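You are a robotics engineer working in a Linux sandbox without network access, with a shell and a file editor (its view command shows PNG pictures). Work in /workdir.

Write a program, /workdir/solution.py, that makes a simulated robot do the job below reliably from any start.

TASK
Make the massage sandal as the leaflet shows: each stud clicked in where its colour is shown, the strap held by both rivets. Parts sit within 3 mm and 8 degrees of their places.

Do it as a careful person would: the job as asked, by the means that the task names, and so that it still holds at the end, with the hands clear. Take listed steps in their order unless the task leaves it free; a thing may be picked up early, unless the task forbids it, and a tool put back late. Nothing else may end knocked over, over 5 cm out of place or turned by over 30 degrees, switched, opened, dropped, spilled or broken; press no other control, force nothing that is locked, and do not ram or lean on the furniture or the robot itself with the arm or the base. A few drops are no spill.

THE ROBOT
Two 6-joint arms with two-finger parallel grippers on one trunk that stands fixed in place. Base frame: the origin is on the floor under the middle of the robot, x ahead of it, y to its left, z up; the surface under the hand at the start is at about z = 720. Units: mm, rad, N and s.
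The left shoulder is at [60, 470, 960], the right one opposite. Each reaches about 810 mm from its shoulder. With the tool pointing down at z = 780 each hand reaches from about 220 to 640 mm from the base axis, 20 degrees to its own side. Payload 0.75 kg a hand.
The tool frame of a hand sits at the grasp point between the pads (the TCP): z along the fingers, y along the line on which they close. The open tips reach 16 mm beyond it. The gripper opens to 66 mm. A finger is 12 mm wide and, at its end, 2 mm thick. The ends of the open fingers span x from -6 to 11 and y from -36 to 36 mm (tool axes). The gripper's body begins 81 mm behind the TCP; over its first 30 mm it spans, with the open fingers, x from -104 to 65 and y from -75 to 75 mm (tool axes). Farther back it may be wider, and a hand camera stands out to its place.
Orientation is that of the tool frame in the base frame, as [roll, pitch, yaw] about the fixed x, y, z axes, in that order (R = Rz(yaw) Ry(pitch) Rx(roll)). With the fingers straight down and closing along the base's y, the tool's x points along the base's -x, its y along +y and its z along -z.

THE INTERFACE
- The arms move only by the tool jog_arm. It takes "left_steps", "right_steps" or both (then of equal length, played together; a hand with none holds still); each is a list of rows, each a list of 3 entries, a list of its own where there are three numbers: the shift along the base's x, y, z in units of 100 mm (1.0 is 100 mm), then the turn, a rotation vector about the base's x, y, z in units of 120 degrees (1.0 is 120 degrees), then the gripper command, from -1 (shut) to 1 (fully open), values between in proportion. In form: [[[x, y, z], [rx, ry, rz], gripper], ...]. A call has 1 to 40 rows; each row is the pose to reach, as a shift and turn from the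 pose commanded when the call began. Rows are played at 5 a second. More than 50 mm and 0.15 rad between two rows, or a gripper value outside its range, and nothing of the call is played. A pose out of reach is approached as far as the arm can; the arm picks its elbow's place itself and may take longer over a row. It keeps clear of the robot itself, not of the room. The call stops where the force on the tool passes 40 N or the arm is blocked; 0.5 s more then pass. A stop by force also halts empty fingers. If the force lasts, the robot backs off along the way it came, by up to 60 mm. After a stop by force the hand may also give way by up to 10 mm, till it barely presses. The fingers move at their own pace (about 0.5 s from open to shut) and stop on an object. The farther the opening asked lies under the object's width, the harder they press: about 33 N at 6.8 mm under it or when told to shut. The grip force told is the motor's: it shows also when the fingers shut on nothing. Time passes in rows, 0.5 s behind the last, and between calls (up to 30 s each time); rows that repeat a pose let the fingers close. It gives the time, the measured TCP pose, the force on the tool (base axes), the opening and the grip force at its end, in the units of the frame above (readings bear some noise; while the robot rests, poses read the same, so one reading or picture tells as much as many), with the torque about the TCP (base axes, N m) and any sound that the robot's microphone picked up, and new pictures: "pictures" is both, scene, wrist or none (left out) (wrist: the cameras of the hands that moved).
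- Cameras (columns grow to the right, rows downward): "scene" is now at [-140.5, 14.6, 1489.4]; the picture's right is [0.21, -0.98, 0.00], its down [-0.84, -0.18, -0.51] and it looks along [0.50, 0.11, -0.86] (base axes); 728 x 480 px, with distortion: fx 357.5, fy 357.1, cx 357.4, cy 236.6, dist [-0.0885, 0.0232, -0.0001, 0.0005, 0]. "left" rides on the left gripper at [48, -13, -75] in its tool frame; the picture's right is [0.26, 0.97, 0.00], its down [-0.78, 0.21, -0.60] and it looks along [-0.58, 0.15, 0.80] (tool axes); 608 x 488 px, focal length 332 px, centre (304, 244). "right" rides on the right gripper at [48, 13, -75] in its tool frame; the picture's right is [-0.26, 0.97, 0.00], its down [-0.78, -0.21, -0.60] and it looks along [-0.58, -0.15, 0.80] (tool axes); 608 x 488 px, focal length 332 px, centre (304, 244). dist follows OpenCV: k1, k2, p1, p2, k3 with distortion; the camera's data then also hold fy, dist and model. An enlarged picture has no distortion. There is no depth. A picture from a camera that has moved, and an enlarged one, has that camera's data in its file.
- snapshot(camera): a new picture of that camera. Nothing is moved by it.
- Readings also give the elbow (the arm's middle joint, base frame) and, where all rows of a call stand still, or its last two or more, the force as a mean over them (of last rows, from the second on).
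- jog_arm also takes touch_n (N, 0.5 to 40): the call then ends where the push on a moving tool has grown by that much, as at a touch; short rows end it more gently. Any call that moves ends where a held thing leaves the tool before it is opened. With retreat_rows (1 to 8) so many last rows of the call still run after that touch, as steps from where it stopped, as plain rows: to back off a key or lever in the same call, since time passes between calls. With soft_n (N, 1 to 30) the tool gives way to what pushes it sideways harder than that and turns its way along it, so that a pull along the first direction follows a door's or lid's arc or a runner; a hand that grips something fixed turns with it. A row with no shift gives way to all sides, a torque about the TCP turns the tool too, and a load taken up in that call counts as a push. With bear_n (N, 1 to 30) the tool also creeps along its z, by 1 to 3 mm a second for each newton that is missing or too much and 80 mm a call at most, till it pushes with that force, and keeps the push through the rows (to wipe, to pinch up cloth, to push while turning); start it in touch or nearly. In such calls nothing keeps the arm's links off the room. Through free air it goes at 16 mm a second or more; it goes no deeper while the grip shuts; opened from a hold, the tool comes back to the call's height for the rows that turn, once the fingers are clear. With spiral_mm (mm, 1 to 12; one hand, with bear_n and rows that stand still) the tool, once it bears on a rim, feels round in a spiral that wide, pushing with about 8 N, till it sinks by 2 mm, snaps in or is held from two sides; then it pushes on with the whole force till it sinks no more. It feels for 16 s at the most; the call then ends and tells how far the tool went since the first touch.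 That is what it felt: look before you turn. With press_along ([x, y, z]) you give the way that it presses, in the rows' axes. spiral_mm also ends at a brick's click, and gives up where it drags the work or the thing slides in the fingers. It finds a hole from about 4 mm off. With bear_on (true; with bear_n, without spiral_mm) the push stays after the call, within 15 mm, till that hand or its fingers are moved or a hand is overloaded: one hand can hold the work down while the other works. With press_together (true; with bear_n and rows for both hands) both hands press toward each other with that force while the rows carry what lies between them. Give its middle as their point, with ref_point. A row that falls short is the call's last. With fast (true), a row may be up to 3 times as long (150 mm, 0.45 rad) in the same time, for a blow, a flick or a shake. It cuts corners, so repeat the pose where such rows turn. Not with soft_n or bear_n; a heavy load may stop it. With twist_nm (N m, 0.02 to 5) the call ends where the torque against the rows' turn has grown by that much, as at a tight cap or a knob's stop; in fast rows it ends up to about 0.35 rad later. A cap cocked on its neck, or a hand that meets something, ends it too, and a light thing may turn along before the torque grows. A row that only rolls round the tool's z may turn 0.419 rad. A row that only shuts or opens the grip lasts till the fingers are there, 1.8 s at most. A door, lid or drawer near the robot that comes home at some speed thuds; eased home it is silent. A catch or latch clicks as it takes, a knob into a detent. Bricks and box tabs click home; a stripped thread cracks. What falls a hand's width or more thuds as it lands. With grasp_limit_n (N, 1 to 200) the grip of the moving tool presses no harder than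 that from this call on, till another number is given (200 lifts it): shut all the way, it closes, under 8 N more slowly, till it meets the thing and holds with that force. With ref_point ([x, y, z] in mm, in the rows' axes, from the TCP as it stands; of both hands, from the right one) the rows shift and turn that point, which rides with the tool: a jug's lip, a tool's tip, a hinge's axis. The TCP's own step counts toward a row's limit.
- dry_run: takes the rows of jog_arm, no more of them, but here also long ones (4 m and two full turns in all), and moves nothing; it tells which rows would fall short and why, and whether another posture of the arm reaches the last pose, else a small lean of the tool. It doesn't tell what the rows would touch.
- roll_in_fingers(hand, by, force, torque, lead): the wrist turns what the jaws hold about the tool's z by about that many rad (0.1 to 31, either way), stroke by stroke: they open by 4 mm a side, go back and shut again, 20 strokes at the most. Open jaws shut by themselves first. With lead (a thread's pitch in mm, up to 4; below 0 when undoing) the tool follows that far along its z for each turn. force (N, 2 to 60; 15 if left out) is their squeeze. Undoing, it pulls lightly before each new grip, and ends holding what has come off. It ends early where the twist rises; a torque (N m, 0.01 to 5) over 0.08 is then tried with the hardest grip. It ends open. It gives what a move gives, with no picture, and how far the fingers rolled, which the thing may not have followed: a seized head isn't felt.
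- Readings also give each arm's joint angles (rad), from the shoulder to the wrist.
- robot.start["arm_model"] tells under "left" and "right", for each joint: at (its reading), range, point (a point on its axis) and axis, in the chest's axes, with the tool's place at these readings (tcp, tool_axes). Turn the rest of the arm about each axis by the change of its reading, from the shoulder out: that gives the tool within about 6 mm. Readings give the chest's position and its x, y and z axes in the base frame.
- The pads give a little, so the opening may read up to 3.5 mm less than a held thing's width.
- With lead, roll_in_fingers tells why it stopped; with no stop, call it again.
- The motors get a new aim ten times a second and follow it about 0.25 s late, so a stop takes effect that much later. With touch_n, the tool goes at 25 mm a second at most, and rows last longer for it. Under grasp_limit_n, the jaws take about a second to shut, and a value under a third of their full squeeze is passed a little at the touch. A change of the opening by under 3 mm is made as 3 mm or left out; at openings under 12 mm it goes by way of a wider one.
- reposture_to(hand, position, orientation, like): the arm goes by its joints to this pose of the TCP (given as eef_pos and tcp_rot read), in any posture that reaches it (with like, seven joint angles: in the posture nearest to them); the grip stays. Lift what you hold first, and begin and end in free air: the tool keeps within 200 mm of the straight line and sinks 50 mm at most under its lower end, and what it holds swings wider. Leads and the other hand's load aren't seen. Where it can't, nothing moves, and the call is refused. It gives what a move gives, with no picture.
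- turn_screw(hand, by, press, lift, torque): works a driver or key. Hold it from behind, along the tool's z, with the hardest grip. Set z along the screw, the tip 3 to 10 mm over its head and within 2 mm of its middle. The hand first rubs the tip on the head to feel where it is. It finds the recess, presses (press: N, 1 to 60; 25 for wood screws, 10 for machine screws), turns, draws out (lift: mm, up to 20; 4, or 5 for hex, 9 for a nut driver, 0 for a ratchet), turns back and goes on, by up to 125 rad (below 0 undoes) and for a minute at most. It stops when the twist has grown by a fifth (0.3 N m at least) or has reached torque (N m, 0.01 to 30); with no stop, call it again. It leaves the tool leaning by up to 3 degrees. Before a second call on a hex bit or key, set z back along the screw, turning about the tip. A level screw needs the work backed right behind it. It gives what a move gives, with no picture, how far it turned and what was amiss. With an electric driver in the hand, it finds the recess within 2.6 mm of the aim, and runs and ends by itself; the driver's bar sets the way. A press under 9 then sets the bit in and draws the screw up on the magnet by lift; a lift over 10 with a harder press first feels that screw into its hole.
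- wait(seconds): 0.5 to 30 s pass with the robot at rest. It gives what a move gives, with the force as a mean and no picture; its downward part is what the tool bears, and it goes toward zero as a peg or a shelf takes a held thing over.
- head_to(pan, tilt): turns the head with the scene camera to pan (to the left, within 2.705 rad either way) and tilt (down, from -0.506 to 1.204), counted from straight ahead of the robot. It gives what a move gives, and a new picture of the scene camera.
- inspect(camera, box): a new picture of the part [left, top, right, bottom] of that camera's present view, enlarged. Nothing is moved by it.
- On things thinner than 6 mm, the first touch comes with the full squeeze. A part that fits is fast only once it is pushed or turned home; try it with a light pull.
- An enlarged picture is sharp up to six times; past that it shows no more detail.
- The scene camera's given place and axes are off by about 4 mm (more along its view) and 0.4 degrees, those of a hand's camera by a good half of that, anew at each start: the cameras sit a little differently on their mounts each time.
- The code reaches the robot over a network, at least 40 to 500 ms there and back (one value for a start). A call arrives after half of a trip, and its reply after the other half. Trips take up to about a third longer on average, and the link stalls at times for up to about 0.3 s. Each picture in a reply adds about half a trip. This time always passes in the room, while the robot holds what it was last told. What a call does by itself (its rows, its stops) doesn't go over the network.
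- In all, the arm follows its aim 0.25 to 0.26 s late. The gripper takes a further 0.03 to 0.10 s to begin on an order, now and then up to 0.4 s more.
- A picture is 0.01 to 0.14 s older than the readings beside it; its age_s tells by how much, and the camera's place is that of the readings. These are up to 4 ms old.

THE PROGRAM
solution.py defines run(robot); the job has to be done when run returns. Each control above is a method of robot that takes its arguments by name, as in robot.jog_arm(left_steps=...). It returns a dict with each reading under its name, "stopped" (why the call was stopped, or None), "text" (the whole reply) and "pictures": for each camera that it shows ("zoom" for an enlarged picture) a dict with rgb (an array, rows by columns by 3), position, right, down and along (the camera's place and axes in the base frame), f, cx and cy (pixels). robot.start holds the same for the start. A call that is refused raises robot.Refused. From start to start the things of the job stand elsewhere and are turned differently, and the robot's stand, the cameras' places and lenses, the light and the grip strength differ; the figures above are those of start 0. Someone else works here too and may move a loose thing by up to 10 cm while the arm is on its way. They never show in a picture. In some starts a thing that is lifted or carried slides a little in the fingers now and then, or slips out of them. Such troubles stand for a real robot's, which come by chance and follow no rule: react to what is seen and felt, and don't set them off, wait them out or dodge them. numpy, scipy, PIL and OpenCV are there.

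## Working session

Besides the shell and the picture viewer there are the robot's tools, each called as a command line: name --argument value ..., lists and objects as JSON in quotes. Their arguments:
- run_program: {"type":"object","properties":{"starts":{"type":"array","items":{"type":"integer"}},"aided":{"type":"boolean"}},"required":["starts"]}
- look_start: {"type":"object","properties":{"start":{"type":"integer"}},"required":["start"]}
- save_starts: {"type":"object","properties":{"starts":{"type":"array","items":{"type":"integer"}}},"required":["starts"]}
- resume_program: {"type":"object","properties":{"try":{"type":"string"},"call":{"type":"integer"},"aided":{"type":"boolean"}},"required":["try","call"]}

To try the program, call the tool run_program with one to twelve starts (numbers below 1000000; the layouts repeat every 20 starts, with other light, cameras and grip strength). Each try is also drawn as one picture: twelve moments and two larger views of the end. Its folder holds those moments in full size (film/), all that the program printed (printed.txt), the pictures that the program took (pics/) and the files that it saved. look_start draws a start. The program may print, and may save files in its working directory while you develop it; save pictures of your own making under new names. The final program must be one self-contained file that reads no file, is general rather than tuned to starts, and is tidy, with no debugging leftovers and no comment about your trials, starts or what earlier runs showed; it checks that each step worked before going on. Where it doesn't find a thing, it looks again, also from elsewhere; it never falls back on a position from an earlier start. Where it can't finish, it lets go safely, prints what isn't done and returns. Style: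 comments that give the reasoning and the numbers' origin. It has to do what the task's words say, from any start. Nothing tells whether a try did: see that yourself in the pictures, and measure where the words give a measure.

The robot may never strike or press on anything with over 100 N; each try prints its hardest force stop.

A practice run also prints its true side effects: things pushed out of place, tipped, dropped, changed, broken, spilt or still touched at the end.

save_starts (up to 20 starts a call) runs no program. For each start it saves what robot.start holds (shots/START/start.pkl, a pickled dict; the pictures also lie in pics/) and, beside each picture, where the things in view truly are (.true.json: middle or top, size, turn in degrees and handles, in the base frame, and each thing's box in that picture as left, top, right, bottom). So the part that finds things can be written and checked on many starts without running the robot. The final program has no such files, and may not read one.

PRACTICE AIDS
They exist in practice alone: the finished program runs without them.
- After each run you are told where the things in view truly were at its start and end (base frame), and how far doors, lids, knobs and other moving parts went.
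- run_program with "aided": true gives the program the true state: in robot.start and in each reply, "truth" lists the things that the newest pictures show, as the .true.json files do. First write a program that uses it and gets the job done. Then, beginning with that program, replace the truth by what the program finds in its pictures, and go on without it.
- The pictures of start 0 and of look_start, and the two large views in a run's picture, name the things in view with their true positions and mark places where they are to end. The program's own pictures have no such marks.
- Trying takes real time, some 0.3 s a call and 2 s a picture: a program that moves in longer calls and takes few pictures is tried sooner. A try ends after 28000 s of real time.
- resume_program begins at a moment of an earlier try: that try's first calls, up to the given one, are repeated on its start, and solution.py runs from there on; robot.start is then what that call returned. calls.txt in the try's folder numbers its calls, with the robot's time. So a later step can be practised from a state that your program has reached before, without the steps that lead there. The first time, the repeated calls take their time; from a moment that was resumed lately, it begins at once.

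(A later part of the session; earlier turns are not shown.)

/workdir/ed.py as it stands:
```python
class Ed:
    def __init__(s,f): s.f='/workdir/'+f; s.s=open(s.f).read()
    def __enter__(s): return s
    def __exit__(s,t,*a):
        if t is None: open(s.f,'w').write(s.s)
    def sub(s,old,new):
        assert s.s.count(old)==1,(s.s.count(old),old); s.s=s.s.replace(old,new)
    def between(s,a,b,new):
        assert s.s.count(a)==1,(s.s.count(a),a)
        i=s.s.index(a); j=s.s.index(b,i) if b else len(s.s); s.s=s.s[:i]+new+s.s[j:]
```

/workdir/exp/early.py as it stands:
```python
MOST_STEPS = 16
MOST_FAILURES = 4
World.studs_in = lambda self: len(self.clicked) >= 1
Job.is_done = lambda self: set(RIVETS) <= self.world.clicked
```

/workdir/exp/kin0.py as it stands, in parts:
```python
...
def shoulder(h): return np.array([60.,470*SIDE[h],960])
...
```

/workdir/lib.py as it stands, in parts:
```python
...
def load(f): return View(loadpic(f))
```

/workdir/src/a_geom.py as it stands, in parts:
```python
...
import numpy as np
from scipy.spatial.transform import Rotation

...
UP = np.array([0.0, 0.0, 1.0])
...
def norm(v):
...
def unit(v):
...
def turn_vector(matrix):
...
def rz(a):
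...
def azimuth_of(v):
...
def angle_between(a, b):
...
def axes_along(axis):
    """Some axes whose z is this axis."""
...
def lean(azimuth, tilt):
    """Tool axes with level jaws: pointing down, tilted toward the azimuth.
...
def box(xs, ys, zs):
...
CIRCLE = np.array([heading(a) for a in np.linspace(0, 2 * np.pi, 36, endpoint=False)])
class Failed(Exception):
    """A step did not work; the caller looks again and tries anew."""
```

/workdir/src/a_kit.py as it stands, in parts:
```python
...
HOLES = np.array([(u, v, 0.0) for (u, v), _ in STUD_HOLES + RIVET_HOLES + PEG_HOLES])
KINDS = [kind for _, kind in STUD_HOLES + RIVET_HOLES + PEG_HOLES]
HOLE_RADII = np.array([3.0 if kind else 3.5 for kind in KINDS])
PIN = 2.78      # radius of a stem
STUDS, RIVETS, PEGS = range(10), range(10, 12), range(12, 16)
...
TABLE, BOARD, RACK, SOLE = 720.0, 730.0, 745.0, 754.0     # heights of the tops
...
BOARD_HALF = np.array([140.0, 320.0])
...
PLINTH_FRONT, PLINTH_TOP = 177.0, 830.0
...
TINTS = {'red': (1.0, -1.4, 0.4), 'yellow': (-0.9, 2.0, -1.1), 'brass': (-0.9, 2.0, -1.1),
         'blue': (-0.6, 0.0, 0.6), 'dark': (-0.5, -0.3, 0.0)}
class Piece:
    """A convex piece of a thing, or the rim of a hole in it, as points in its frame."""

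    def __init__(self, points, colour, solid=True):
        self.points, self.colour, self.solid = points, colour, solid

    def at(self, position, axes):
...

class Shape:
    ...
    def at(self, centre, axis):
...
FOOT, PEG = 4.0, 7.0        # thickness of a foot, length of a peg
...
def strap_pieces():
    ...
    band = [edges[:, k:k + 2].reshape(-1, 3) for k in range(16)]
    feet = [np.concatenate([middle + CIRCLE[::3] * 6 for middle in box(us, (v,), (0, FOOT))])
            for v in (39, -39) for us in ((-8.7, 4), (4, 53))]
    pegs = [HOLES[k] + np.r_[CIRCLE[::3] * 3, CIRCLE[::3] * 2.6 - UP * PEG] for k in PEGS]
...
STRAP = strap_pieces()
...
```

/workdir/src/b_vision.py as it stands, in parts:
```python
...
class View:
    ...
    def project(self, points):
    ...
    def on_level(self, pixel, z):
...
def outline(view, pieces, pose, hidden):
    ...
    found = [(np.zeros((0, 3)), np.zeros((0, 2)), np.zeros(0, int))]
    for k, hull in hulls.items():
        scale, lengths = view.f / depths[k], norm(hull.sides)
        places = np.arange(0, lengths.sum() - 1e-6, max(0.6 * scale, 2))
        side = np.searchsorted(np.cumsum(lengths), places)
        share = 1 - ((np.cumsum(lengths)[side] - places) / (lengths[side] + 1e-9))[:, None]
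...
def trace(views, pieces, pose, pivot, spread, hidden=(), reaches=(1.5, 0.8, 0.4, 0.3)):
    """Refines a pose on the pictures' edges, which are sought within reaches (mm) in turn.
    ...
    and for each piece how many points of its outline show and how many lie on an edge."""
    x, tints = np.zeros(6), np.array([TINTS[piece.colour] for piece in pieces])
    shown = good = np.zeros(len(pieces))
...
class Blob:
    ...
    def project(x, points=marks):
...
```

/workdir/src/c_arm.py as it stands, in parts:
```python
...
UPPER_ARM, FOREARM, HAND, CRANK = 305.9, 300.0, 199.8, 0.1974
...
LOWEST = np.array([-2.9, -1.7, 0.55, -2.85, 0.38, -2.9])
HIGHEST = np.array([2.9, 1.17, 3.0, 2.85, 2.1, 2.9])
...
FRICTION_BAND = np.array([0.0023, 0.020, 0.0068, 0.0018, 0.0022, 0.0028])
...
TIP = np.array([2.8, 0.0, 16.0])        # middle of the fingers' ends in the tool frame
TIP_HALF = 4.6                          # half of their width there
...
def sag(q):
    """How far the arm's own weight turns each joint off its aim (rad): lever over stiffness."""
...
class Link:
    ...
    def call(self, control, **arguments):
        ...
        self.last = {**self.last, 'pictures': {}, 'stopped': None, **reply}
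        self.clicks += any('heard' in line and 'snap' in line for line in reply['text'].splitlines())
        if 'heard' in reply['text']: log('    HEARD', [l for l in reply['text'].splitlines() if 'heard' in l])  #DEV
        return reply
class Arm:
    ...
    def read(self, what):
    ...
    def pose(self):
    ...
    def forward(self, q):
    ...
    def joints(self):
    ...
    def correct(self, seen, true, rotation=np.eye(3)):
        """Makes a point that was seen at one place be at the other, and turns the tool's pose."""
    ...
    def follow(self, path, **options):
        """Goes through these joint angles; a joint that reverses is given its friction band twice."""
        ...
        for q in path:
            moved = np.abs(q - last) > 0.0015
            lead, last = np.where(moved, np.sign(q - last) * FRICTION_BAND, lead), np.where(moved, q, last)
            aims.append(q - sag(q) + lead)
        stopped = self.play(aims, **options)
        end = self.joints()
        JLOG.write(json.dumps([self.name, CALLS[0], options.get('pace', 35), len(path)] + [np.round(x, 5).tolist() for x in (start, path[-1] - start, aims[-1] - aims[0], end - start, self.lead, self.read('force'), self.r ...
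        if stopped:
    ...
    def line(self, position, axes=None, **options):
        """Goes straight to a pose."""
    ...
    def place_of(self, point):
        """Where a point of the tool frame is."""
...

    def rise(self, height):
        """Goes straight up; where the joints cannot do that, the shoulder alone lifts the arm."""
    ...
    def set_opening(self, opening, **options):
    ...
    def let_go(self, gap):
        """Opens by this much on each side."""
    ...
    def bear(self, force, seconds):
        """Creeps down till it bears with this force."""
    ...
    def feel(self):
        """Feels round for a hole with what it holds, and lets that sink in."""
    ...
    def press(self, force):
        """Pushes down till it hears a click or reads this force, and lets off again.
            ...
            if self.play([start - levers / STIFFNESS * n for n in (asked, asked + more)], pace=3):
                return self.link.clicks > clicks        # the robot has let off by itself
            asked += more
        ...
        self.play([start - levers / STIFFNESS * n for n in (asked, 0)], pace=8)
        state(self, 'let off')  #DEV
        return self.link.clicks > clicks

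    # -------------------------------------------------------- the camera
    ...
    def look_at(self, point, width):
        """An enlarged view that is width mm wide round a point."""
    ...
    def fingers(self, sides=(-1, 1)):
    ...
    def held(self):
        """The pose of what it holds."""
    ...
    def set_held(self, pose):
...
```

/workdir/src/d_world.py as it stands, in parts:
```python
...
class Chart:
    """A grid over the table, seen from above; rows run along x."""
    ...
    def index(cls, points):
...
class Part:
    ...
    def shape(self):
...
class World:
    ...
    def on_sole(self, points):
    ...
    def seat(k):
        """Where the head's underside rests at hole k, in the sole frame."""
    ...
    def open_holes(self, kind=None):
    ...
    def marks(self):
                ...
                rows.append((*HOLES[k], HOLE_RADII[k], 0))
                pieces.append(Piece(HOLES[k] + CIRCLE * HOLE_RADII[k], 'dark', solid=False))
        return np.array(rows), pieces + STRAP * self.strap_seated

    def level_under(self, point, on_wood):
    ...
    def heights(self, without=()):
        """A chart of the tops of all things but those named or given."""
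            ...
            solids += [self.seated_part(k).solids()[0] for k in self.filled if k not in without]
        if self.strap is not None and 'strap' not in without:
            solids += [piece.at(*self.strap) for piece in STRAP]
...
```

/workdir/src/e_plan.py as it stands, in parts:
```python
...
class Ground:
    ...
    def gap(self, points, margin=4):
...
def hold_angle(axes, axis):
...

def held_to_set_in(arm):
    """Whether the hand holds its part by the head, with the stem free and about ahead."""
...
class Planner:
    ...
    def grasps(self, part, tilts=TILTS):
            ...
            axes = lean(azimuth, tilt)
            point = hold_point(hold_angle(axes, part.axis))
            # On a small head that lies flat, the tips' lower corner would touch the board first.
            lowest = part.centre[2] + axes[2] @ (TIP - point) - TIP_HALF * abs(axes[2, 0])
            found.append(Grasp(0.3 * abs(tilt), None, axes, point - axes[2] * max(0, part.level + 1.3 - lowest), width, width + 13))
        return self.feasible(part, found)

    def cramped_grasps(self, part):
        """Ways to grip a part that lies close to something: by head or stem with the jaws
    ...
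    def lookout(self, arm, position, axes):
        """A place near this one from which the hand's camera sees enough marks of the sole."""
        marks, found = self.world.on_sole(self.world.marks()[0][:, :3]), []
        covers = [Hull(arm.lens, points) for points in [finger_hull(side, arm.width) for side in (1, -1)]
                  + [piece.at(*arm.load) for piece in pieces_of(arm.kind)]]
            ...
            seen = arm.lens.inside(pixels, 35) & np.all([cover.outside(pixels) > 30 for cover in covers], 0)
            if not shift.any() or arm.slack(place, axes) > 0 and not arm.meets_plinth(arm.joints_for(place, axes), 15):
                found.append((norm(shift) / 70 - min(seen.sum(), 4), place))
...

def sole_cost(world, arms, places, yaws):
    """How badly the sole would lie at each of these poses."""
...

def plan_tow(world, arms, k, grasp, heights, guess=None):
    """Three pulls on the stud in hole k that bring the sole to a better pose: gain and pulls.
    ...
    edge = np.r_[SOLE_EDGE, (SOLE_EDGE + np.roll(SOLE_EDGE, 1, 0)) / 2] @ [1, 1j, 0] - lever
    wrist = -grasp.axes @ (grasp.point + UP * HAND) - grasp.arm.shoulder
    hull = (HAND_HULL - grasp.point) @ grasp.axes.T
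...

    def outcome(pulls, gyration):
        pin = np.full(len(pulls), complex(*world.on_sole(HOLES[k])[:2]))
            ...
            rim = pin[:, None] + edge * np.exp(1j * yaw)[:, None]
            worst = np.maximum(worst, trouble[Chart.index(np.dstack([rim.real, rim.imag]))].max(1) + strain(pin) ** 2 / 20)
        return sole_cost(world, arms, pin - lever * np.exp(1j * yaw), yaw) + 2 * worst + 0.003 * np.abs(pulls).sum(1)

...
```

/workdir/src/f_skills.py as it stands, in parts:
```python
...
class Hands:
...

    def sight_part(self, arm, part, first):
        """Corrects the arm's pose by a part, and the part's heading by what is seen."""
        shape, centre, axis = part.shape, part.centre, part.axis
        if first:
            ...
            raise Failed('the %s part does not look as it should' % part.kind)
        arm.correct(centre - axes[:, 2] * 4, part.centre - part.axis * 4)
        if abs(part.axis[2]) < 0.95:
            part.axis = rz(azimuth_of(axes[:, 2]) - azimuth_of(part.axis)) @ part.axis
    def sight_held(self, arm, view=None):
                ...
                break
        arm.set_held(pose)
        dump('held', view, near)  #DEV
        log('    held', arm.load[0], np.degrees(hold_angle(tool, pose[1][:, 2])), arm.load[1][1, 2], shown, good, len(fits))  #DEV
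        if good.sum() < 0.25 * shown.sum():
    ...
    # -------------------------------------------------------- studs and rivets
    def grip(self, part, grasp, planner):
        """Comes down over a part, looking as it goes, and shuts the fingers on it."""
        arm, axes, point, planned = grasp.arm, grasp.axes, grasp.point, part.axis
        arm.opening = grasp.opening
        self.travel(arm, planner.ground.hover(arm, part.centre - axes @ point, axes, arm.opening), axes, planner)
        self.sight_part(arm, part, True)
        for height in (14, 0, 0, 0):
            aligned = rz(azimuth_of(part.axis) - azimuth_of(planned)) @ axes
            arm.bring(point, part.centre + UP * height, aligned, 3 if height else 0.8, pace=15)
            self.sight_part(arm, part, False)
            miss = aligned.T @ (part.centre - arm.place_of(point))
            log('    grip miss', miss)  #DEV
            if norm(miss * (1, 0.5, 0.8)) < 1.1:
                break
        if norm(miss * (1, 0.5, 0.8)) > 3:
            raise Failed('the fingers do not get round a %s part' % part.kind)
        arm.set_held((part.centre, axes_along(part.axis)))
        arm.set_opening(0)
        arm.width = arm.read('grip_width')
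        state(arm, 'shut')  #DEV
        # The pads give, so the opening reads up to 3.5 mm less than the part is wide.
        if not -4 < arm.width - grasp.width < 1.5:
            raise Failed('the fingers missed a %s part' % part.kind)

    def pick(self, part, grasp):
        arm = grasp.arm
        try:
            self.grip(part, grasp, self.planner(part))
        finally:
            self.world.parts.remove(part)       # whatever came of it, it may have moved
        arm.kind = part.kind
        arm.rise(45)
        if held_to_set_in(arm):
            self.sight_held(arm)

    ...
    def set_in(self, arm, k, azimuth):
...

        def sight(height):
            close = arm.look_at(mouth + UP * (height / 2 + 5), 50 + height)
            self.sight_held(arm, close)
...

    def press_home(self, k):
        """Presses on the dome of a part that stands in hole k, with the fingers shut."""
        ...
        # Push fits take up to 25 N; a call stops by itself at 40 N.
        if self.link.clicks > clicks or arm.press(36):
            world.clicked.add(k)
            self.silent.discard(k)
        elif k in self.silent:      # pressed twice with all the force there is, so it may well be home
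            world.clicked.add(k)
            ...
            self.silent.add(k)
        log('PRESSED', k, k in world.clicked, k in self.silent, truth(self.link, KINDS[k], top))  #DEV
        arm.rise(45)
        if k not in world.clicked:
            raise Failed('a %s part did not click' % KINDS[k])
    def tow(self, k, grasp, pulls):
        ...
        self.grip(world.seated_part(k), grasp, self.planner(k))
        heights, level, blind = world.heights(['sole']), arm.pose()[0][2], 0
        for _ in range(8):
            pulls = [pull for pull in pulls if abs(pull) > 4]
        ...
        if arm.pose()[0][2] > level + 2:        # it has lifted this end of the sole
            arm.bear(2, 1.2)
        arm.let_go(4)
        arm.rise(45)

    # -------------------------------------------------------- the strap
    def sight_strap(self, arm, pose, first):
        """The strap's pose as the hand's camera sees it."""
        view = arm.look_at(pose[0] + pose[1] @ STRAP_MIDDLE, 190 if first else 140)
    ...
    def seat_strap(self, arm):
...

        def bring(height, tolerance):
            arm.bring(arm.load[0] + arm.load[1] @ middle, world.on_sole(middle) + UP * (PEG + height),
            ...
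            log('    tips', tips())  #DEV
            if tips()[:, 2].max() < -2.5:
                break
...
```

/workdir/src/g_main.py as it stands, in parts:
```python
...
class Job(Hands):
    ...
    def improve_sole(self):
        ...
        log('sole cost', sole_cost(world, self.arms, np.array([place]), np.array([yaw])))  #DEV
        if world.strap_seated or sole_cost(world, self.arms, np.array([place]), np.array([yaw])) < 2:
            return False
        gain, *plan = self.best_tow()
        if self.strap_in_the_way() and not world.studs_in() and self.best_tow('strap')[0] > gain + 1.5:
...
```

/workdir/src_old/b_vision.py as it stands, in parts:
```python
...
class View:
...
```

```bash
cd /workdir && python3 - <<'EOF'
from ed import Ed
with Ed('src/a_geom.py') as e:
    e.sub("from scipy.spatial.transform import Rotation", "from scipy.optimize import lsq_linear\nfrom scipy.spatial.transform import Rotation")
with Ed('src/c_arm.py') as e:
    e.sub('''        self.clicks += any('heard' in line and 'snap' in line for line in reply['text'].splitlines())
''', '''        # A part snaps as it clicks in, and pops if it comes out again.
        self.clicks += sum(line.count('snap') - line.count('pop') for line in reply['text'].splitlines() if 'heard' in line)
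''')
    e.sub('''            moved = np.abs(q - last) > 0.0015
            lead, last = np.where(moved, np.sign(q - last) * FRICTION_BAND, lead), np.where(moved, q, last)
''', '''            moved = np.abs(q - last) > np.minimum(0.2 * FRICTION_BAND, 0.0015)
            lead, last = np.where(moved, np.sign(q - last) * FRICTION_BAND, lead), np.where(moved, q, last)
            if len(aims) == 1:      # the bands come first, so that all joints set out together
                aims.append(start - sag(start) + lead)
''')
    e.sub('''self.lead, self.read('force'), self.read('torque'))])''', '''self.lead, self.read('force'), self.read('torque'), self.read('joint angles'))])''')
    e.sub('''    def rise(self, height):''', '''    def ease(self, point, target, axes=None):
        """Takes a point of the tool frame a few mm down or sideways, exactly as seen from above.

        Shoulder and elbow miss by millimetres when they reverse, so they do not. The
        wrist makes up for them, at the cost of a little height and lean."""
        q, now = self.joints(), self.pose()[1]
        (position, read), *nudged = [self.forward(q + d) for d in np.r_[np.zeros((1, 6)), np.eye(6) * 1e-4]]
        jacobian = np.array([np.r_[p - position + (a - read) @ point, turn_vector(a @ read.T)] for p, a in nudged]).T / 1e-4
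        wanted = np.r_[target - self.place_of(point), np.zeros(3) if axes is None else turn_vector(axes @ now.T)]
        # How much error is borne in place (mm) and turn (rad), and how readily each joint is moved.
        errors, moves = np.array([0.1, 0.1, 0.4, 0.015, 0.015, 0.005]), np.array([0.003, 0.05, 0.02, 0.02, 0.02, 0.05])
        least, most = np.full(6, -np.inf), np.full(6, np.inf)
        least[1] = (least if self.lead[2] > 0 else most)[2] = 0
        step = lsq_linear(np.r_[jacobian / errors[:, None], np.diag(1 / moves)], np.r_[wanted / errors, np.zeros(6)],
                          (least, most)).x
        self.follow([q + step], pace=4)
        log('      ease', self.place_of(point) - target, step * 1000, self.read('force'))  #DEV

    def rise(self, height):''')
with Ed('src/b_vision.py') as e:
    e.sub('''    for k, hull in hulls.items():
        scale, lengths''', '''    for k, hull in hulls.items():
        if pieces[k].colour is None:
            continue
        scale, lengths''')
    e.sub("np.array([TINTS[piece.colour] for piece in pieces])", "np.array([TINTS[piece.colour or 'dark'] for piece in pieces])")
with Ed('src/a_kit.py') as e:
    e.sub('''    """A convex piece of a thing, or the rim of a hole in it, as points in its frame."""''',
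          '''    """A convex piece of a thing, or the rim of a hole in it, as points in its frame.

    A piece with no colour only hides others."""''')
    e.sub("HOLE_RADII = np.array([3.0 if kind else 3.5 for kind in KINDS])", "HOLE_RADII = np.array([3.0 if kind else 3.5 for kind in KINDS])\nLUG_HOLE = 3.35")
    e.sub("middle + CIRCLE[::3] * 6 for middle in box(us, (v,), (0, FOOT))", "middle + CIRCLE[::3] * 6.7 for middle in box(us, (v,), (0, FOOT - 0.4))")
    e.sub("((-8.7, 4), (4, 53))", "((-8, 4), (4, 52.5))")
with Ed('src/d_world.py') as e:
    e.sub('''                pieces.append(Piece(HOLES[k] + CIRCLE * HOLE_RADII[k], 'dark', solid=False))
        return np.array(rows), pieces + STRAP * self.strap_seated
''', '''                pieces.append(self.rim(k))
            elif k in RIVETS:
                pieces.append(self.rim(k))
        return np.array(rows), pieces + [Piece(piece.points, None) for piece in STRAP[:16]] * self.strap_seated

    def rim(self, k):
        """The rim of hole k, or of the hole in the lug over it."""
        if k in RIVETS and self.strap_seated:
            return Piece(self.seat(k) + CIRCLE * LUG_HOLE, 'dark', solid=False)
        return Piece(HOLES[k] + CIRCLE * HOLE_RADII[k], 'dark', solid=False)
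''')
    e.sub('''        if self.strap is not None and 'strap' not in without:''', '''        if self.strap is not None and 'strap' not in without and not (self.strap_seated and 'sole' in without):''')
EOF
grep -n "joint angles\|joint_angles" -r lib.py src | head -3; python3 -c "
import pickle; s=pickle.load(open('/workdir/shots/0/start.pkl','rb')); print([k for k in s])"
```

```text
src/c_arm.py:144:        """Whether the hand is within margin (mm) of the plinth at these joint angles."""
src/c_arm.py:180:        """Moves the command along these joint angles, at most pace mm and 0.13 rad a row."""
src/c_arm.py:201:        """The joint angles that are commanded now."""
['stopped', 'text', 't', 'left_eef_pos', 'left_tcp_rot', 'left_force', 'left_torque', 'left_grip_width', 'left_finger_force', 'left_joint angles', 'left_elbow', 'right_eef_pos', 'right_tcp_rot', 'right_force', 'right_torque', 'right_grip_width', 'right_finger_force', 'right_joint angles', 'right_elbow', 'chest position', 'chest axes', 'head pan, tilt', 'pictures', 'arm_model']
```

```bash
cd /workdir && python3 - <<'EOF'
from ed import Ed
with Ed('src/e_plan.py') as e:
    e.between('''            point = hold_point(hold_angle(axes, part.axis))
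            # On a small''', '''        return self.feasible(part, found)

    def cramped''', '''            point = hold_point(hold_angle(axes, part.axis))
            # On a small head that lies flat, the tips' lower corner meets the board first.
            point -= axes[2] * max(0, part.level - lowest_tip(part.centre - axes @ point, axes))
            found.append(Grasp(0.3 * abs(tilt), None, axes, point, width, width + 13))
''')
    e.sub('''def held_to_set_in(arm):''', '''def lowest_tip(position, axes):
    """The height of the fingertips' lower corner at this pose of the tool."""
    return position[2] + axes[2] @ TIP - TIP_HALF * abs(axes[2, 0])


def held_to_set_in(arm):''')
    # reach of the rivets
    e.between('''def sole_cost(world''', '''def plan_tow(''', '''def strain(arm, places, pointing):
    """By about how many mm an arm is short of having its tips at these places of the sole, pointing so.

    It counts the reach, the wrist's range, and the plinth, from which the tips of a leaning hand keep 150 mm."""
    line = np.c_[places.real, places.imag, np.full(len(places), SOLE + 5)] - pointing * (HAND + TIP[2]) - arm.shoulder
    reach = norm(line)[:, None]
    rise = UP - line * line[:, 2:] / reach ** 2
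    forearm = line / 2 - rise / norm(rise)[:, None] * np.sqrt(np.maximum(FOREARM ** 2 - reach ** 2 / 4, 0))
    bend = np.arccos((forearm * pointing).sum(1) / norm(forearm))
    return np.max([0 * bend, reach[:, 0] - 588, 200 * (LOWEST[4] + 0.05 - bend), 200 * (bend + 0.05 - HIGHEST[4]),
                   PLINTH_FRONT + 30 + 160 * np.maximum(pointing[..., 0], 0) - places.real], 0)


def sole_cost(world, arms, places, yaws):
    """How badly the sole would lie at each of these poses."""
    holes = places[:, None] + np.exp(1j * yaws)[:, None] * (HOLES[:, 0] + 1j * HOLES[:, 1])
    near, far = np.sort([np.abs(holes - complex(*arm.shoulder[:2])) for arm in arms], 0)
    local = (holes - complex(*world.board[0][:2])) * np.exp(-1j * azimuth_of(world.board[1][:, 0]))
    # A part needs about 38 mm to the sole, here taken as 190 mm between two half circles, to be gripped.
    parts = (np.array([complex(*part.middle[:2]) for part in world.parts]) - places[:, None]) * np.exp(-1j * yaws)[:, None]
    cost = (np.maximum(48 + 38 - np.abs(parts - np.clip(parts.real, -100, 90)), 0) ** 2).sum(1) / 15 ** 2
    # The arch leaves room for a hand with a rivet only on the heel's side, up to 40 degrees
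    # outward and 20 inward. The hand leans by 50 or 40 degrees, as it does to pick the rivet.
    for k in world.open_holes('brass'):
        cost += np.min([strain(arm, holes[:, k], np.c_[np.sin(tilt) * np.c_[np.cos(way), np.sin(way)], 0 * way - np.cos(tilt)])
                        for arm in arms for tilt, skew in ((0.87, 0.7), (0.87, 0.2), (0.87, -0.35), (0.7, 0.35), (0.7, -0.35))
                        for way in [yaws - skew * np.sign(HOLES[k, 1])]], 0) ** 2 / 8 ** 2
    # Pointing down, a hand reaches 585 mm from its shoulder; tilted, it reaches about 700.
    return (cost + (np.maximum(near - 530, 0) ** 2).mean(1) / 30 ** 2
            + np.maximum(near.max(1) - 585, 0) ** 2 / 25 ** 2 + (np.maximum(far - 620, 0) ** 2).mean(1) / 70 ** 2
            + (np.maximum(np.abs(local.real) - BOARD_HALF[0] + 15, 0) ** 2).max(1) / 12 ** 2)


''')
    e.between('''    wrist = -grasp.axes @ (grasp.point + UP * HAND)''', '''    def outcome(pulls''', '''
''')
    e.sub('''trouble[Chart.index(np.dstack([rim.real, rim.imag]))].max(1) + strain(pin) ** 2 / 20)''', '''trouble[Chart.index(np.dstack([rim.real, rim.imag]))].max(1)
                               + strain(grasp.arm, pin, grasp.axes[:, 2]) ** 2 / 20)''')
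    e.sub('''        marks, found = self.world.on_sole(self.world.marks()[0][:, :3]), []
''', '''        rows, found = self.world.marks()[0], []
        marks = self.world.on_sole(rows[:, :3])
''')
    e.sub('''            if not shift.any() or arm.slack''', '''            rays = place + axes @ arm.lens.origin - marks
            rays = marks + rays / norm(rays[:, :2])[:, None] * (rows[:, 3] + np.arange(4, 100, 5)[:, None])[..., None]
            seen &= self.ground.gap(rays, 0).min(0) > -3
            if not shift.any() or arm.slack''')
with Ed('src/g_main.py') as e:
    e.sub('''        if world.strap_seated or sole_cost(world, self.arms, np.array([place]), np.array([yaw])) < 2:
            return False
''', '''        if world.strap_seated and not self.failures or sole_cost(world, self.arms, np.array([place]), np.array([yaw])) < 2:
            return False
''')
with Ed('src/f_skills.py') as e:
    e.sub('''    def sight_part(self, arm, part, first):
        """Corrects the arm's pose by a part, and the part's heading by what is seen."""
''', '''    def sight_part(self, arm, part, first, touching=False):
        """Corrects the arm's pose by a part, and the part's heading by what is seen.

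        Fingertips that touch what it lies on tell its distance better than its size does."""
''')
    e.sub('''        arm.correct(centre - axes[:, 2] * 4, part.centre - part.axis * 4)
''', '''        seen, true = centre - axes[:, 2] * 4, part.centre - part.axis * 4
        if touching: log('    TOUCH', part.kind, unit(seen - view.origin)[2], seen[2] - (lowest_tip(*arm.pose()) + true[2] - part.level), arm.read('force'))  #DEV
        if touching and unit(seen - view.origin)[2] < -0.6:
            seen = view.on_level(view.project(seen), lowest_tip(*arm.pose()) + true[2] - part.level)
        arm.correct(seen, true)
''')
    e.sub('''        arm.set_held(pose)
        dump('held', view, near)  #DEV
''', '''        # Its size tells its distance only to a millimetre or two, so that stays unless it has moved.
        old, new = centre + axes[:, 2] * shape.stem, pose[0] + pose[1][:, 2] * shape.stem
        kept = view.origin + (new - view.origin) * view.depth(old) / view.depth(new)
        log('    depth free-kept', view.depth(new) - view.depth(old), 'moved', norm(kept - old), angle_between(axes[:, 2], pose[1][:, 2]))  #DEV
        if norm(kept - old) < 1.5 and angle_between(axes[:, 2], pose[1][:, 2]) < 0.12:
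            pose = pose[0] + kept - new, pose[1]
        arm.set_held(pose)
        dump('held', view, near)  #DEV
''')
    e.between('''    def grip(self, part, grasp, planner):''', '''        arm.set_opening(0)
        arm.width = arm.read('grip_width')
        state(arm, 'shut')  #DEV
        # The pads give''', '''    def grip(self, part, grasp, planner):
        """Comes down over a part, looking as it goes, and shuts the fingers on it."""
        arm, axes, point, planned = grasp.arm, grasp.axes, grasp.point, part.axis
        # A small head that lies flat slips from under tips that are 2 mm too high, so they feel for the board.
        touching = lowest_tip(part.centre - axes @ point, axes) < part.level + 1

        def aligned():
            return rz(azimuth_of(part.axis) - azimuth_of(planned)) @ axes

        def miss():
            return norm((part.centre - arm.place_of(point)) @ aligned() * (1, 0.5, 0.8))

        arm.opening = grasp.opening
        self.travel(arm, planner.ground.hover(arm, part.centre - axes @ point, axes, arm.opening), axes, planner)
        self.sight_part(arm, part, True)
        arm.bring(point, part.centre + UP * 14, aligned(), 3, pace=15)
        self.sight_part(arm, part, False)
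        for attempt in range(3):
            arm.line(part.centre + UP * 7 - aligned() @ point, aligned(), pace=15)
            for height in (3.5, 0):
                arm.ease(point, part.centre + UP * height)
            if touching:
                arm.bear(2, 1.2)
            self.sight_part(arm, part, False, touching)
            if miss() > 0.9 and not touching:
                arm.ease(point, part.centre)
            log('    grip miss', (part.centre - arm.place_of(point)) @ aligned())  #DEV
            if miss() < 1.4 + 0.8 * attempt:
                break
        else:
            raise Failed('the fingers do not get round a %s part' % part.kind)
        arm.set_held((part.centre, axes_along(part.axis)))
        arm.load[0][1] -= (arm.load[0] - arm.load[1][:, 2] * 4 - point + axes.T @ planned * 4)[1]      # the jaws centre it
''')
    e.between('''        def sight(height):
            close''', '''    def press_home(self, k):''', '''        def off():
            return norm((arm.place_of(tip()) - mouth)[:2])

        def depth():
            return mouth[2] - arm.place_of(tip())[2]

        def sight(height):
            close = arm.look_at(mouth + UP * (height / 2 + 5), 50 + height)
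            self.sight_held(arm, close)
            self.sight_sole(arm, world.seat(k), False, close)
            # What counts in the end is where this one hole shows.
            hidden = arm.fingers() + [piece.at(*arm.held()) for piece in shape.pieces]
            pose, _, good = trace([close], [world.rim(k)], world.sole, mouth, (0.7, 0.7, 0.3, 1e-4, 1e-4, 1e-4), hidden, (0.8, 0.4))
            if good.sum() > 9:
                arm.correct(pose[0] + pose[1] @ world.seat(k), mouth)
            dump('close', close)  #DEV
            log('    tip', arm.place_of(tip()) - mouth, arm.held()[1][:, 2], 'hole', good, pose[0] - world.sole[0])  #DEV
            return close

        self.come_over_sole(arm, world.seat(k), mouth - upright() @ tip(), upright(), planner)
        for attempt in range(5):
            arm.bring(tip(), mouth + UP * 13, upright(), 3, pace=15)
            sight(13)
            arm.line(mouth + UP * 7.5 - upright() @ tip(), upright(), pace=8)
            arm.ease(tip(), mouth + UP * 4)
            sight(4)
            for height in (2, 1.5, 1):
                arm.ease(tip(), mouth + UP * height)
                if off() < 0.4:
                    break
            arm.ease(tip(), mouth - UP * 2)
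            state(arm, 'stroke %.1f %s' % (depth(), np.round(arm.place_of(tip()) - mouth, 1)[:2]))  #DEV
            arm.bear(3, 1.6)
            state(arm, 'bear %.1f' % depth())  #DEV
            if depth() < 2.5:
                # A tip that rests beside the hole is level with it, which tells how far off along the view it is.
                view, seen = sight(0), arm.place_of(tip())
                slide = view.on_level(view.project(seen), mouth[2]) - seen
                if depth() < 1.2 and norm(slide) < 5:
                    arm.set_held((arm.held()[0] + slide, arm.held()[1]))
                log('    SLIDE', arm.kind, slide @ unit(seen - view.origin), 'off', off(), depth())  #DEV
                # The tip's chamfer finds the hole from 1.2 mm off. Dragged from farther, a part may swing.
                if off() > 1.2 + 0.7 * attempt:
                    continue
            if depth() < shape.stem - 3:
                arm.feel()
                state(arm, 'felt %.1f %s' % (depth(), np.round(arm.place_of(tip()) - mouth, 1)[:2]))  #DEV
            if depth() > shape.stem - 3 or self.link.clicks > clicks:
                break
            dump('missed', arm.look_at(mouth, 50))  #DEV
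        else:
            raise Failed('the %s part does not go into its hole' % arm.kind)
        kind, arm.kind = arm.kind, None         # from here on it stays in the sole
        world.filled.add(k)
        if self.link.clicks == clicks:
            arm.press(26)       # the head slides in the fingers at about 22 N, which reads as 26
        arm.let_go(3)
        arm.rise(45)
        if self.link.clicks > clicks:
            world.clicked.add(k)
        log('SET', kind, k, k in world.clicked, 'attempt', attempt, truth(self.link, kind, mouth))  #DEV

''')
    e.sub('''        if self.link.clicks > clicks or arm.press(36):
            world.clicked.add(k)
            self.silent.discard(k)
''', '''        if self.link.clicks == clicks:
            arm.press(36)
        arm.rise(45)
        if self.link.clicks > clicks:
            world.clicked.add(k)
            self.silent.discard(k)
''')
    e.sub('''truth(self.link, KINDS[k], top))  #DEV
        arm.rise(45)
''', '''truth(self.link, KINDS[k], top))  #DEV
''')
    e.sub('''        heights, level, blind = world.heights(['sole']), arm.pose()[0][2], 0
''', '''        heights, level, clicks, blind = world.heights(['sole']), arm.pose()[0][2], self.link.clicks, 0
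''')
    e.sub('''            arm.bear(2, 1.2)
        arm.let_go(4)
        arm.rise(45)

    # -------------------------------------------------------- the strap''', '''            arm.bear(2, 1.2)
        arm.let_go(4)
        if self.link.clicks < clicks:
            world.clicked.discard(k)
        arm.rise(45)

    # -------------------------------------------------------- the strap''')
    e.between('''        def bring(height, tolerance):''', '''            if tips()[:, 2].max() < -2.5:''', '''        def goal(height):
            """The middle between the pegs in the tool frame, its place at this height, and the tool's axes."""
            return (arm.load[0] + arm.load[1] @ (middle - UP * PEG), world.on_sole(middle) + UP * height,
                    tool_for(world.sole, arm.load)[1])

        def sight():
            arm.set_held(self.sight_strap(arm, arm.held(), False))
            self.sight_sole(arm, middle, False)
            log('    tips', tips())  #DEV

        self.come_over_sole(arm, middle, *tool_for(world.sole, arm.load), planner)
        for _ in range(4):
            arm.bring(*goal(15), 3, pace=10)
            sight()
            arm.bring(*goal(9), 4, pace=10)
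            arm.ease(*goal(5))
            sight()
            for height in (3, 2.3, 1.6):
                arm.ease(*goal(height))
                if norm(tips()[:, :2]).max() < 0.7:
                    break
            arm.ease(*goal(-2))
            state(arm, 'stroke %s' % np.round(tips()[:, 2], 1))  #DEV
            arm.bear(4, 1.6)
            state(arm, 'bear %s' % np.round(tips()[:, 2], 1))  #DEV
            if tips()[:, 2].mean() > -3:
                arm.feel()
                state(arm, 'felt %s' % np.round(tips()[:, 2], 1))  #DEV
            sight()
''')
with Ed('src/c_arm.py') as e:
    e.sub("                return self.link.clicks > clicks        # the robot has let off by itself", "                return      # the robot has let off by itself")
    e.sub('''        state(self, 'let off')  #DEV
        return self.link.clicks > clicks
''', '''        state(self, 'let off')  #DEV
''')
EOF
grep -n "def lookout" -A22 src/e_plan.py; ./mk.sh exp/early.py; (timeout 550 python3 t_plan.py 0 7 2 3 2>&1 | tail -15) & (timeout 550 python3 t_plan.py 0 5 6 1 2>&1 | tail -15); wait
```

```text
305:    def lookout(self, arm, position, axes):
306-        """A place near this one from which the hand's camera sees enough marks of the sole."""
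307-        rows, found = self.world.marks()[0], []
308-        marks = self.world.on_sole(rows[:, :3])
309-        covers = [Hull(arm.lens, points) for points in [finger_hull(side, arm.width) for side in (1, -1)]
310-                  + [piece.at(*arm.load) for piece in pieces_of(arm.kind)]]
311-        for shift in np.r_[np.zeros((1, 3)), CIRCLE[::4] * 30, CIRCLE[::3] * 60]:
312-            place = self.ground.hover(arm, position + shift, axes, arm.width)
313-            pixels = arm.lens.project((marks - place) @ axes)
314-            seen = arm.lens.inside(pixels, 35) & np.all([cover.outside(pixels) > 30 for cover in covers], 0)
315-            rays = place + axes @ arm.lens.origin - marks
316-            rays = marks + rays / norm(rays[:, :2])[:, None] * (rows[:, 3] + np.arange(4, 100, 5)[:, None])[..., None]
317-            seen &= self.ground.gap(rays, 0).min(0) > -3
318-            if not shift.any() or arm.slack(place, axes) > 0 and not arm.meets_plinth(arm.joints_for(place, axes), 15):
319-                found.append((norm(shift) / 70 - min(seen.sum(), 4), place))
320-        return cheapest(found)[1]
321-
322-    def route(self, arm, goal):
323-        """Joint angles up to the goal. Where the hand would come near things, the shoulder lifts it."""
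324-        start, points = arm.joints(), arm.bulk(max(arm.opening, arm.read('grip_width')))
325-        path = np.linspace(start, goal, int(np.abs((goal - start) * (20, 16, 12, 8, 8, 5)).max()) + 2)
326-        lifts = np.zeros(len(path))
327-        for k, q in enumerate(path):
5 12 Rbl+20>2(0) Rstrap>aside TOW(420,-71,-40|2) Rre-80>lay Rre+50>7(0) Rye+130>lay Rye+50>8(0) Lye-90>lay Lye+50>1(0) Lre+20>3(0) Lbl-90>lay Rbl+50>9(0) Lre+20>0(0) Lbl+100>lay Rbl+50>5(0) Rye+104[head r18 p6]>lay Rye+50>4(0) Lye-90[head r22 p6]>lay Rye+50>6(2) Rstrap>sole Rbr-100>lay Rbr+50>11(1) Rbr-100>lay Rbr+50>10(2) OK 51s
6 12 Rye+30>4(1) Rstrap>aside TOW(458,-14,-53|11) TOW(410,-46,-43|2) Rye-90>lay Rye+50>8(0) Rbl+20>9(0) Rre+20>7(0) Lye-100>lay Lye+50>1(0) Lre+20>3(0) Lbl+20>2(0) Lre+20>0(0) Lye+110>lay Lye+50>6(1) Lbl-100>lay Lbl-40>5(2) Rstrap>sole Rbr+50>10(2) Rbr+20>11(0) OK 28s
1 12 Rbl+20>9(0) Lstrap>aside TOW(351,-26,-130|0) Lbl-90>lay Lbl+50>2(0) Rre+80>lay Rre+50>3(0) Lre+20>0(0) Lye+20>1(0) Lye-110>lay Lye+50>6(0) Lbl+20>5(0) Lre+30>7(0) Rye+70>lay Rye-40>8(2) Rye+90[head r0 p10]>lay Lye-40>4(0) Lstrap>sole Rbr-60>lay Lbr+50>11(1) Rbr+110[head r0 p10]>lay Lbr+50>10(3) OK 44s
7 12 Rre+20>7(0) Rstrap>aside TOW(391,-85,-206|1) Rbl+20>2(0) Rye+20>1(0) Rre+70>lay Rre+50>0(0) Rbl-100>lay Rbl+50>5(0) Lbl+20>9(0) Rye+68[end r0 p10]>lay Rye+50>8(0) Lre+40>3(3) Lye+90[head r0 p10]>lay Lye+50>4(2) Lye-90>lay Lye+50>6(3) Rstrap>sole Rbr+50>10(2) Rbr-110>lay Rbr+50>11(3) OK 42s
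2 12 Lye+20>1(0) Lstrap>aside TOW(357,11,-47|1) Rye-40>8(0) Lye+50>6(0) Rbl+20>9(0) Rre+20>7(0) Lre+20>3(0) Lre+20>0(0) Rye+140>lay Rye+50>4(0) Lbl+70>lay Lbl-40>5(2) Lbl+100>lay Lbl-40>2(2) Lstrap>aside Rstrap>sole Rbr+30>11(0) Rbr+110[stem r-22 p5]>lay Lbr+50>10(2) OK 35s
3 12 Rbl+20>5(0) Rstrap>aside TOW(347,-187,-54|3) Rbl+90>lay TOW(343,-126,-56|1) Rbl+50>9(0) Rre+20>7(0) Rye+20>8(0) Rre+20>3(0) Rye+30>6(0) Lye-90>lay Lye+50>1(0) Lre-90>lay Lre+50>0(0) Rye+69[end r0 p10]>lay Rye+50>4(2) Rbl-46[end r0 p10]>lay Rbl-40>2(2) Rstrap>sole Rbr-110>lay Rbr+50>11(1) Rbr+80>lay Rbr-40>10(0) OK 64s
```

```bash
cd /workdir && ls && wc -l src/*.py && cat mk.sh && cat exp/early.py && cat exp/full.py && cat sm.sh
```

```text
__pycache__
dev.py
ed.py
exp
lay.py
lib.py
m.py
mk.sh
mont.py
pics
rs.sh
runs
shots
sm.sh
solution.py
src
src_old
start0
t_b1.py
t_b2.py
t_body.py
t_cl.py
t_fing.py
t_fr.py
t_fr2.py
t_fr3.py
t_fr4.py
t_fr5.py
t_fr6.py
t_gap.py
t_hold.py
t_id.py
t_id2.py
t_id3.py
t_kp.py
t_out.py
t_plan.py
t_plan2.py
t_plan3.py
t_plan4.py
t_pnp.py
t_prof.py
t_riv.py
t_s1.py
t_s10.py
t_s11.py
t_s12.py
t_s2.py
t_s3.py
t_s4.py
t_s5.py
t_s6.py
t_s7.py
t_s8.py
t_s9.py
t_st.py
t_strap.py
t_w2.py
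t_world.py
t_x.py
v
    86 src/a_geom.py
   114 src/a_kit.py
   498 src/b_vision.py
   387 src/c_arm.py
   365 src/d_world.py
   408 src/e_plan.py
   486 src/f_skills.py
   194 src/g_main.py
    66 src/z_dev.py
  2604 total
#!/bin/bash
# usage: mk.sh extra.py ...   (dev build)
cd /workdir; cat $(ls src/[a-m]_*.py) src/z_dev.py "$@" > solution.py; python3 -m py_compile solution.py
MOST_STEPS = 16
MOST_FAILURES = 4
World.studs_in = lambda self: len(self.clicked) >= 1
Job.is_done = lambda self: set(RIVETS) <= self.world.clicked
MOST_STEPS = 60
#!/bin/bash
# summary of runs
for d in $(ls -d runs/$1*); do echo "=== $d"; grep -E "^---|FAILED|^PICK|^USE|^LAY|^SET|^PRESSED|^END|CRASH|STOPPED|SHORT|Error|^clicked|thud|felt " $d/log.txt | grep -v "  d[0-9]" | sed -E 's/--- step at call ([0-9]+) t ([0-9]+).*/@\1/' | cut -c1-${2:-150} | tr '\n' '~' | sed 's/~@/\n@/g; s/~/ | /g'; echo; done
```

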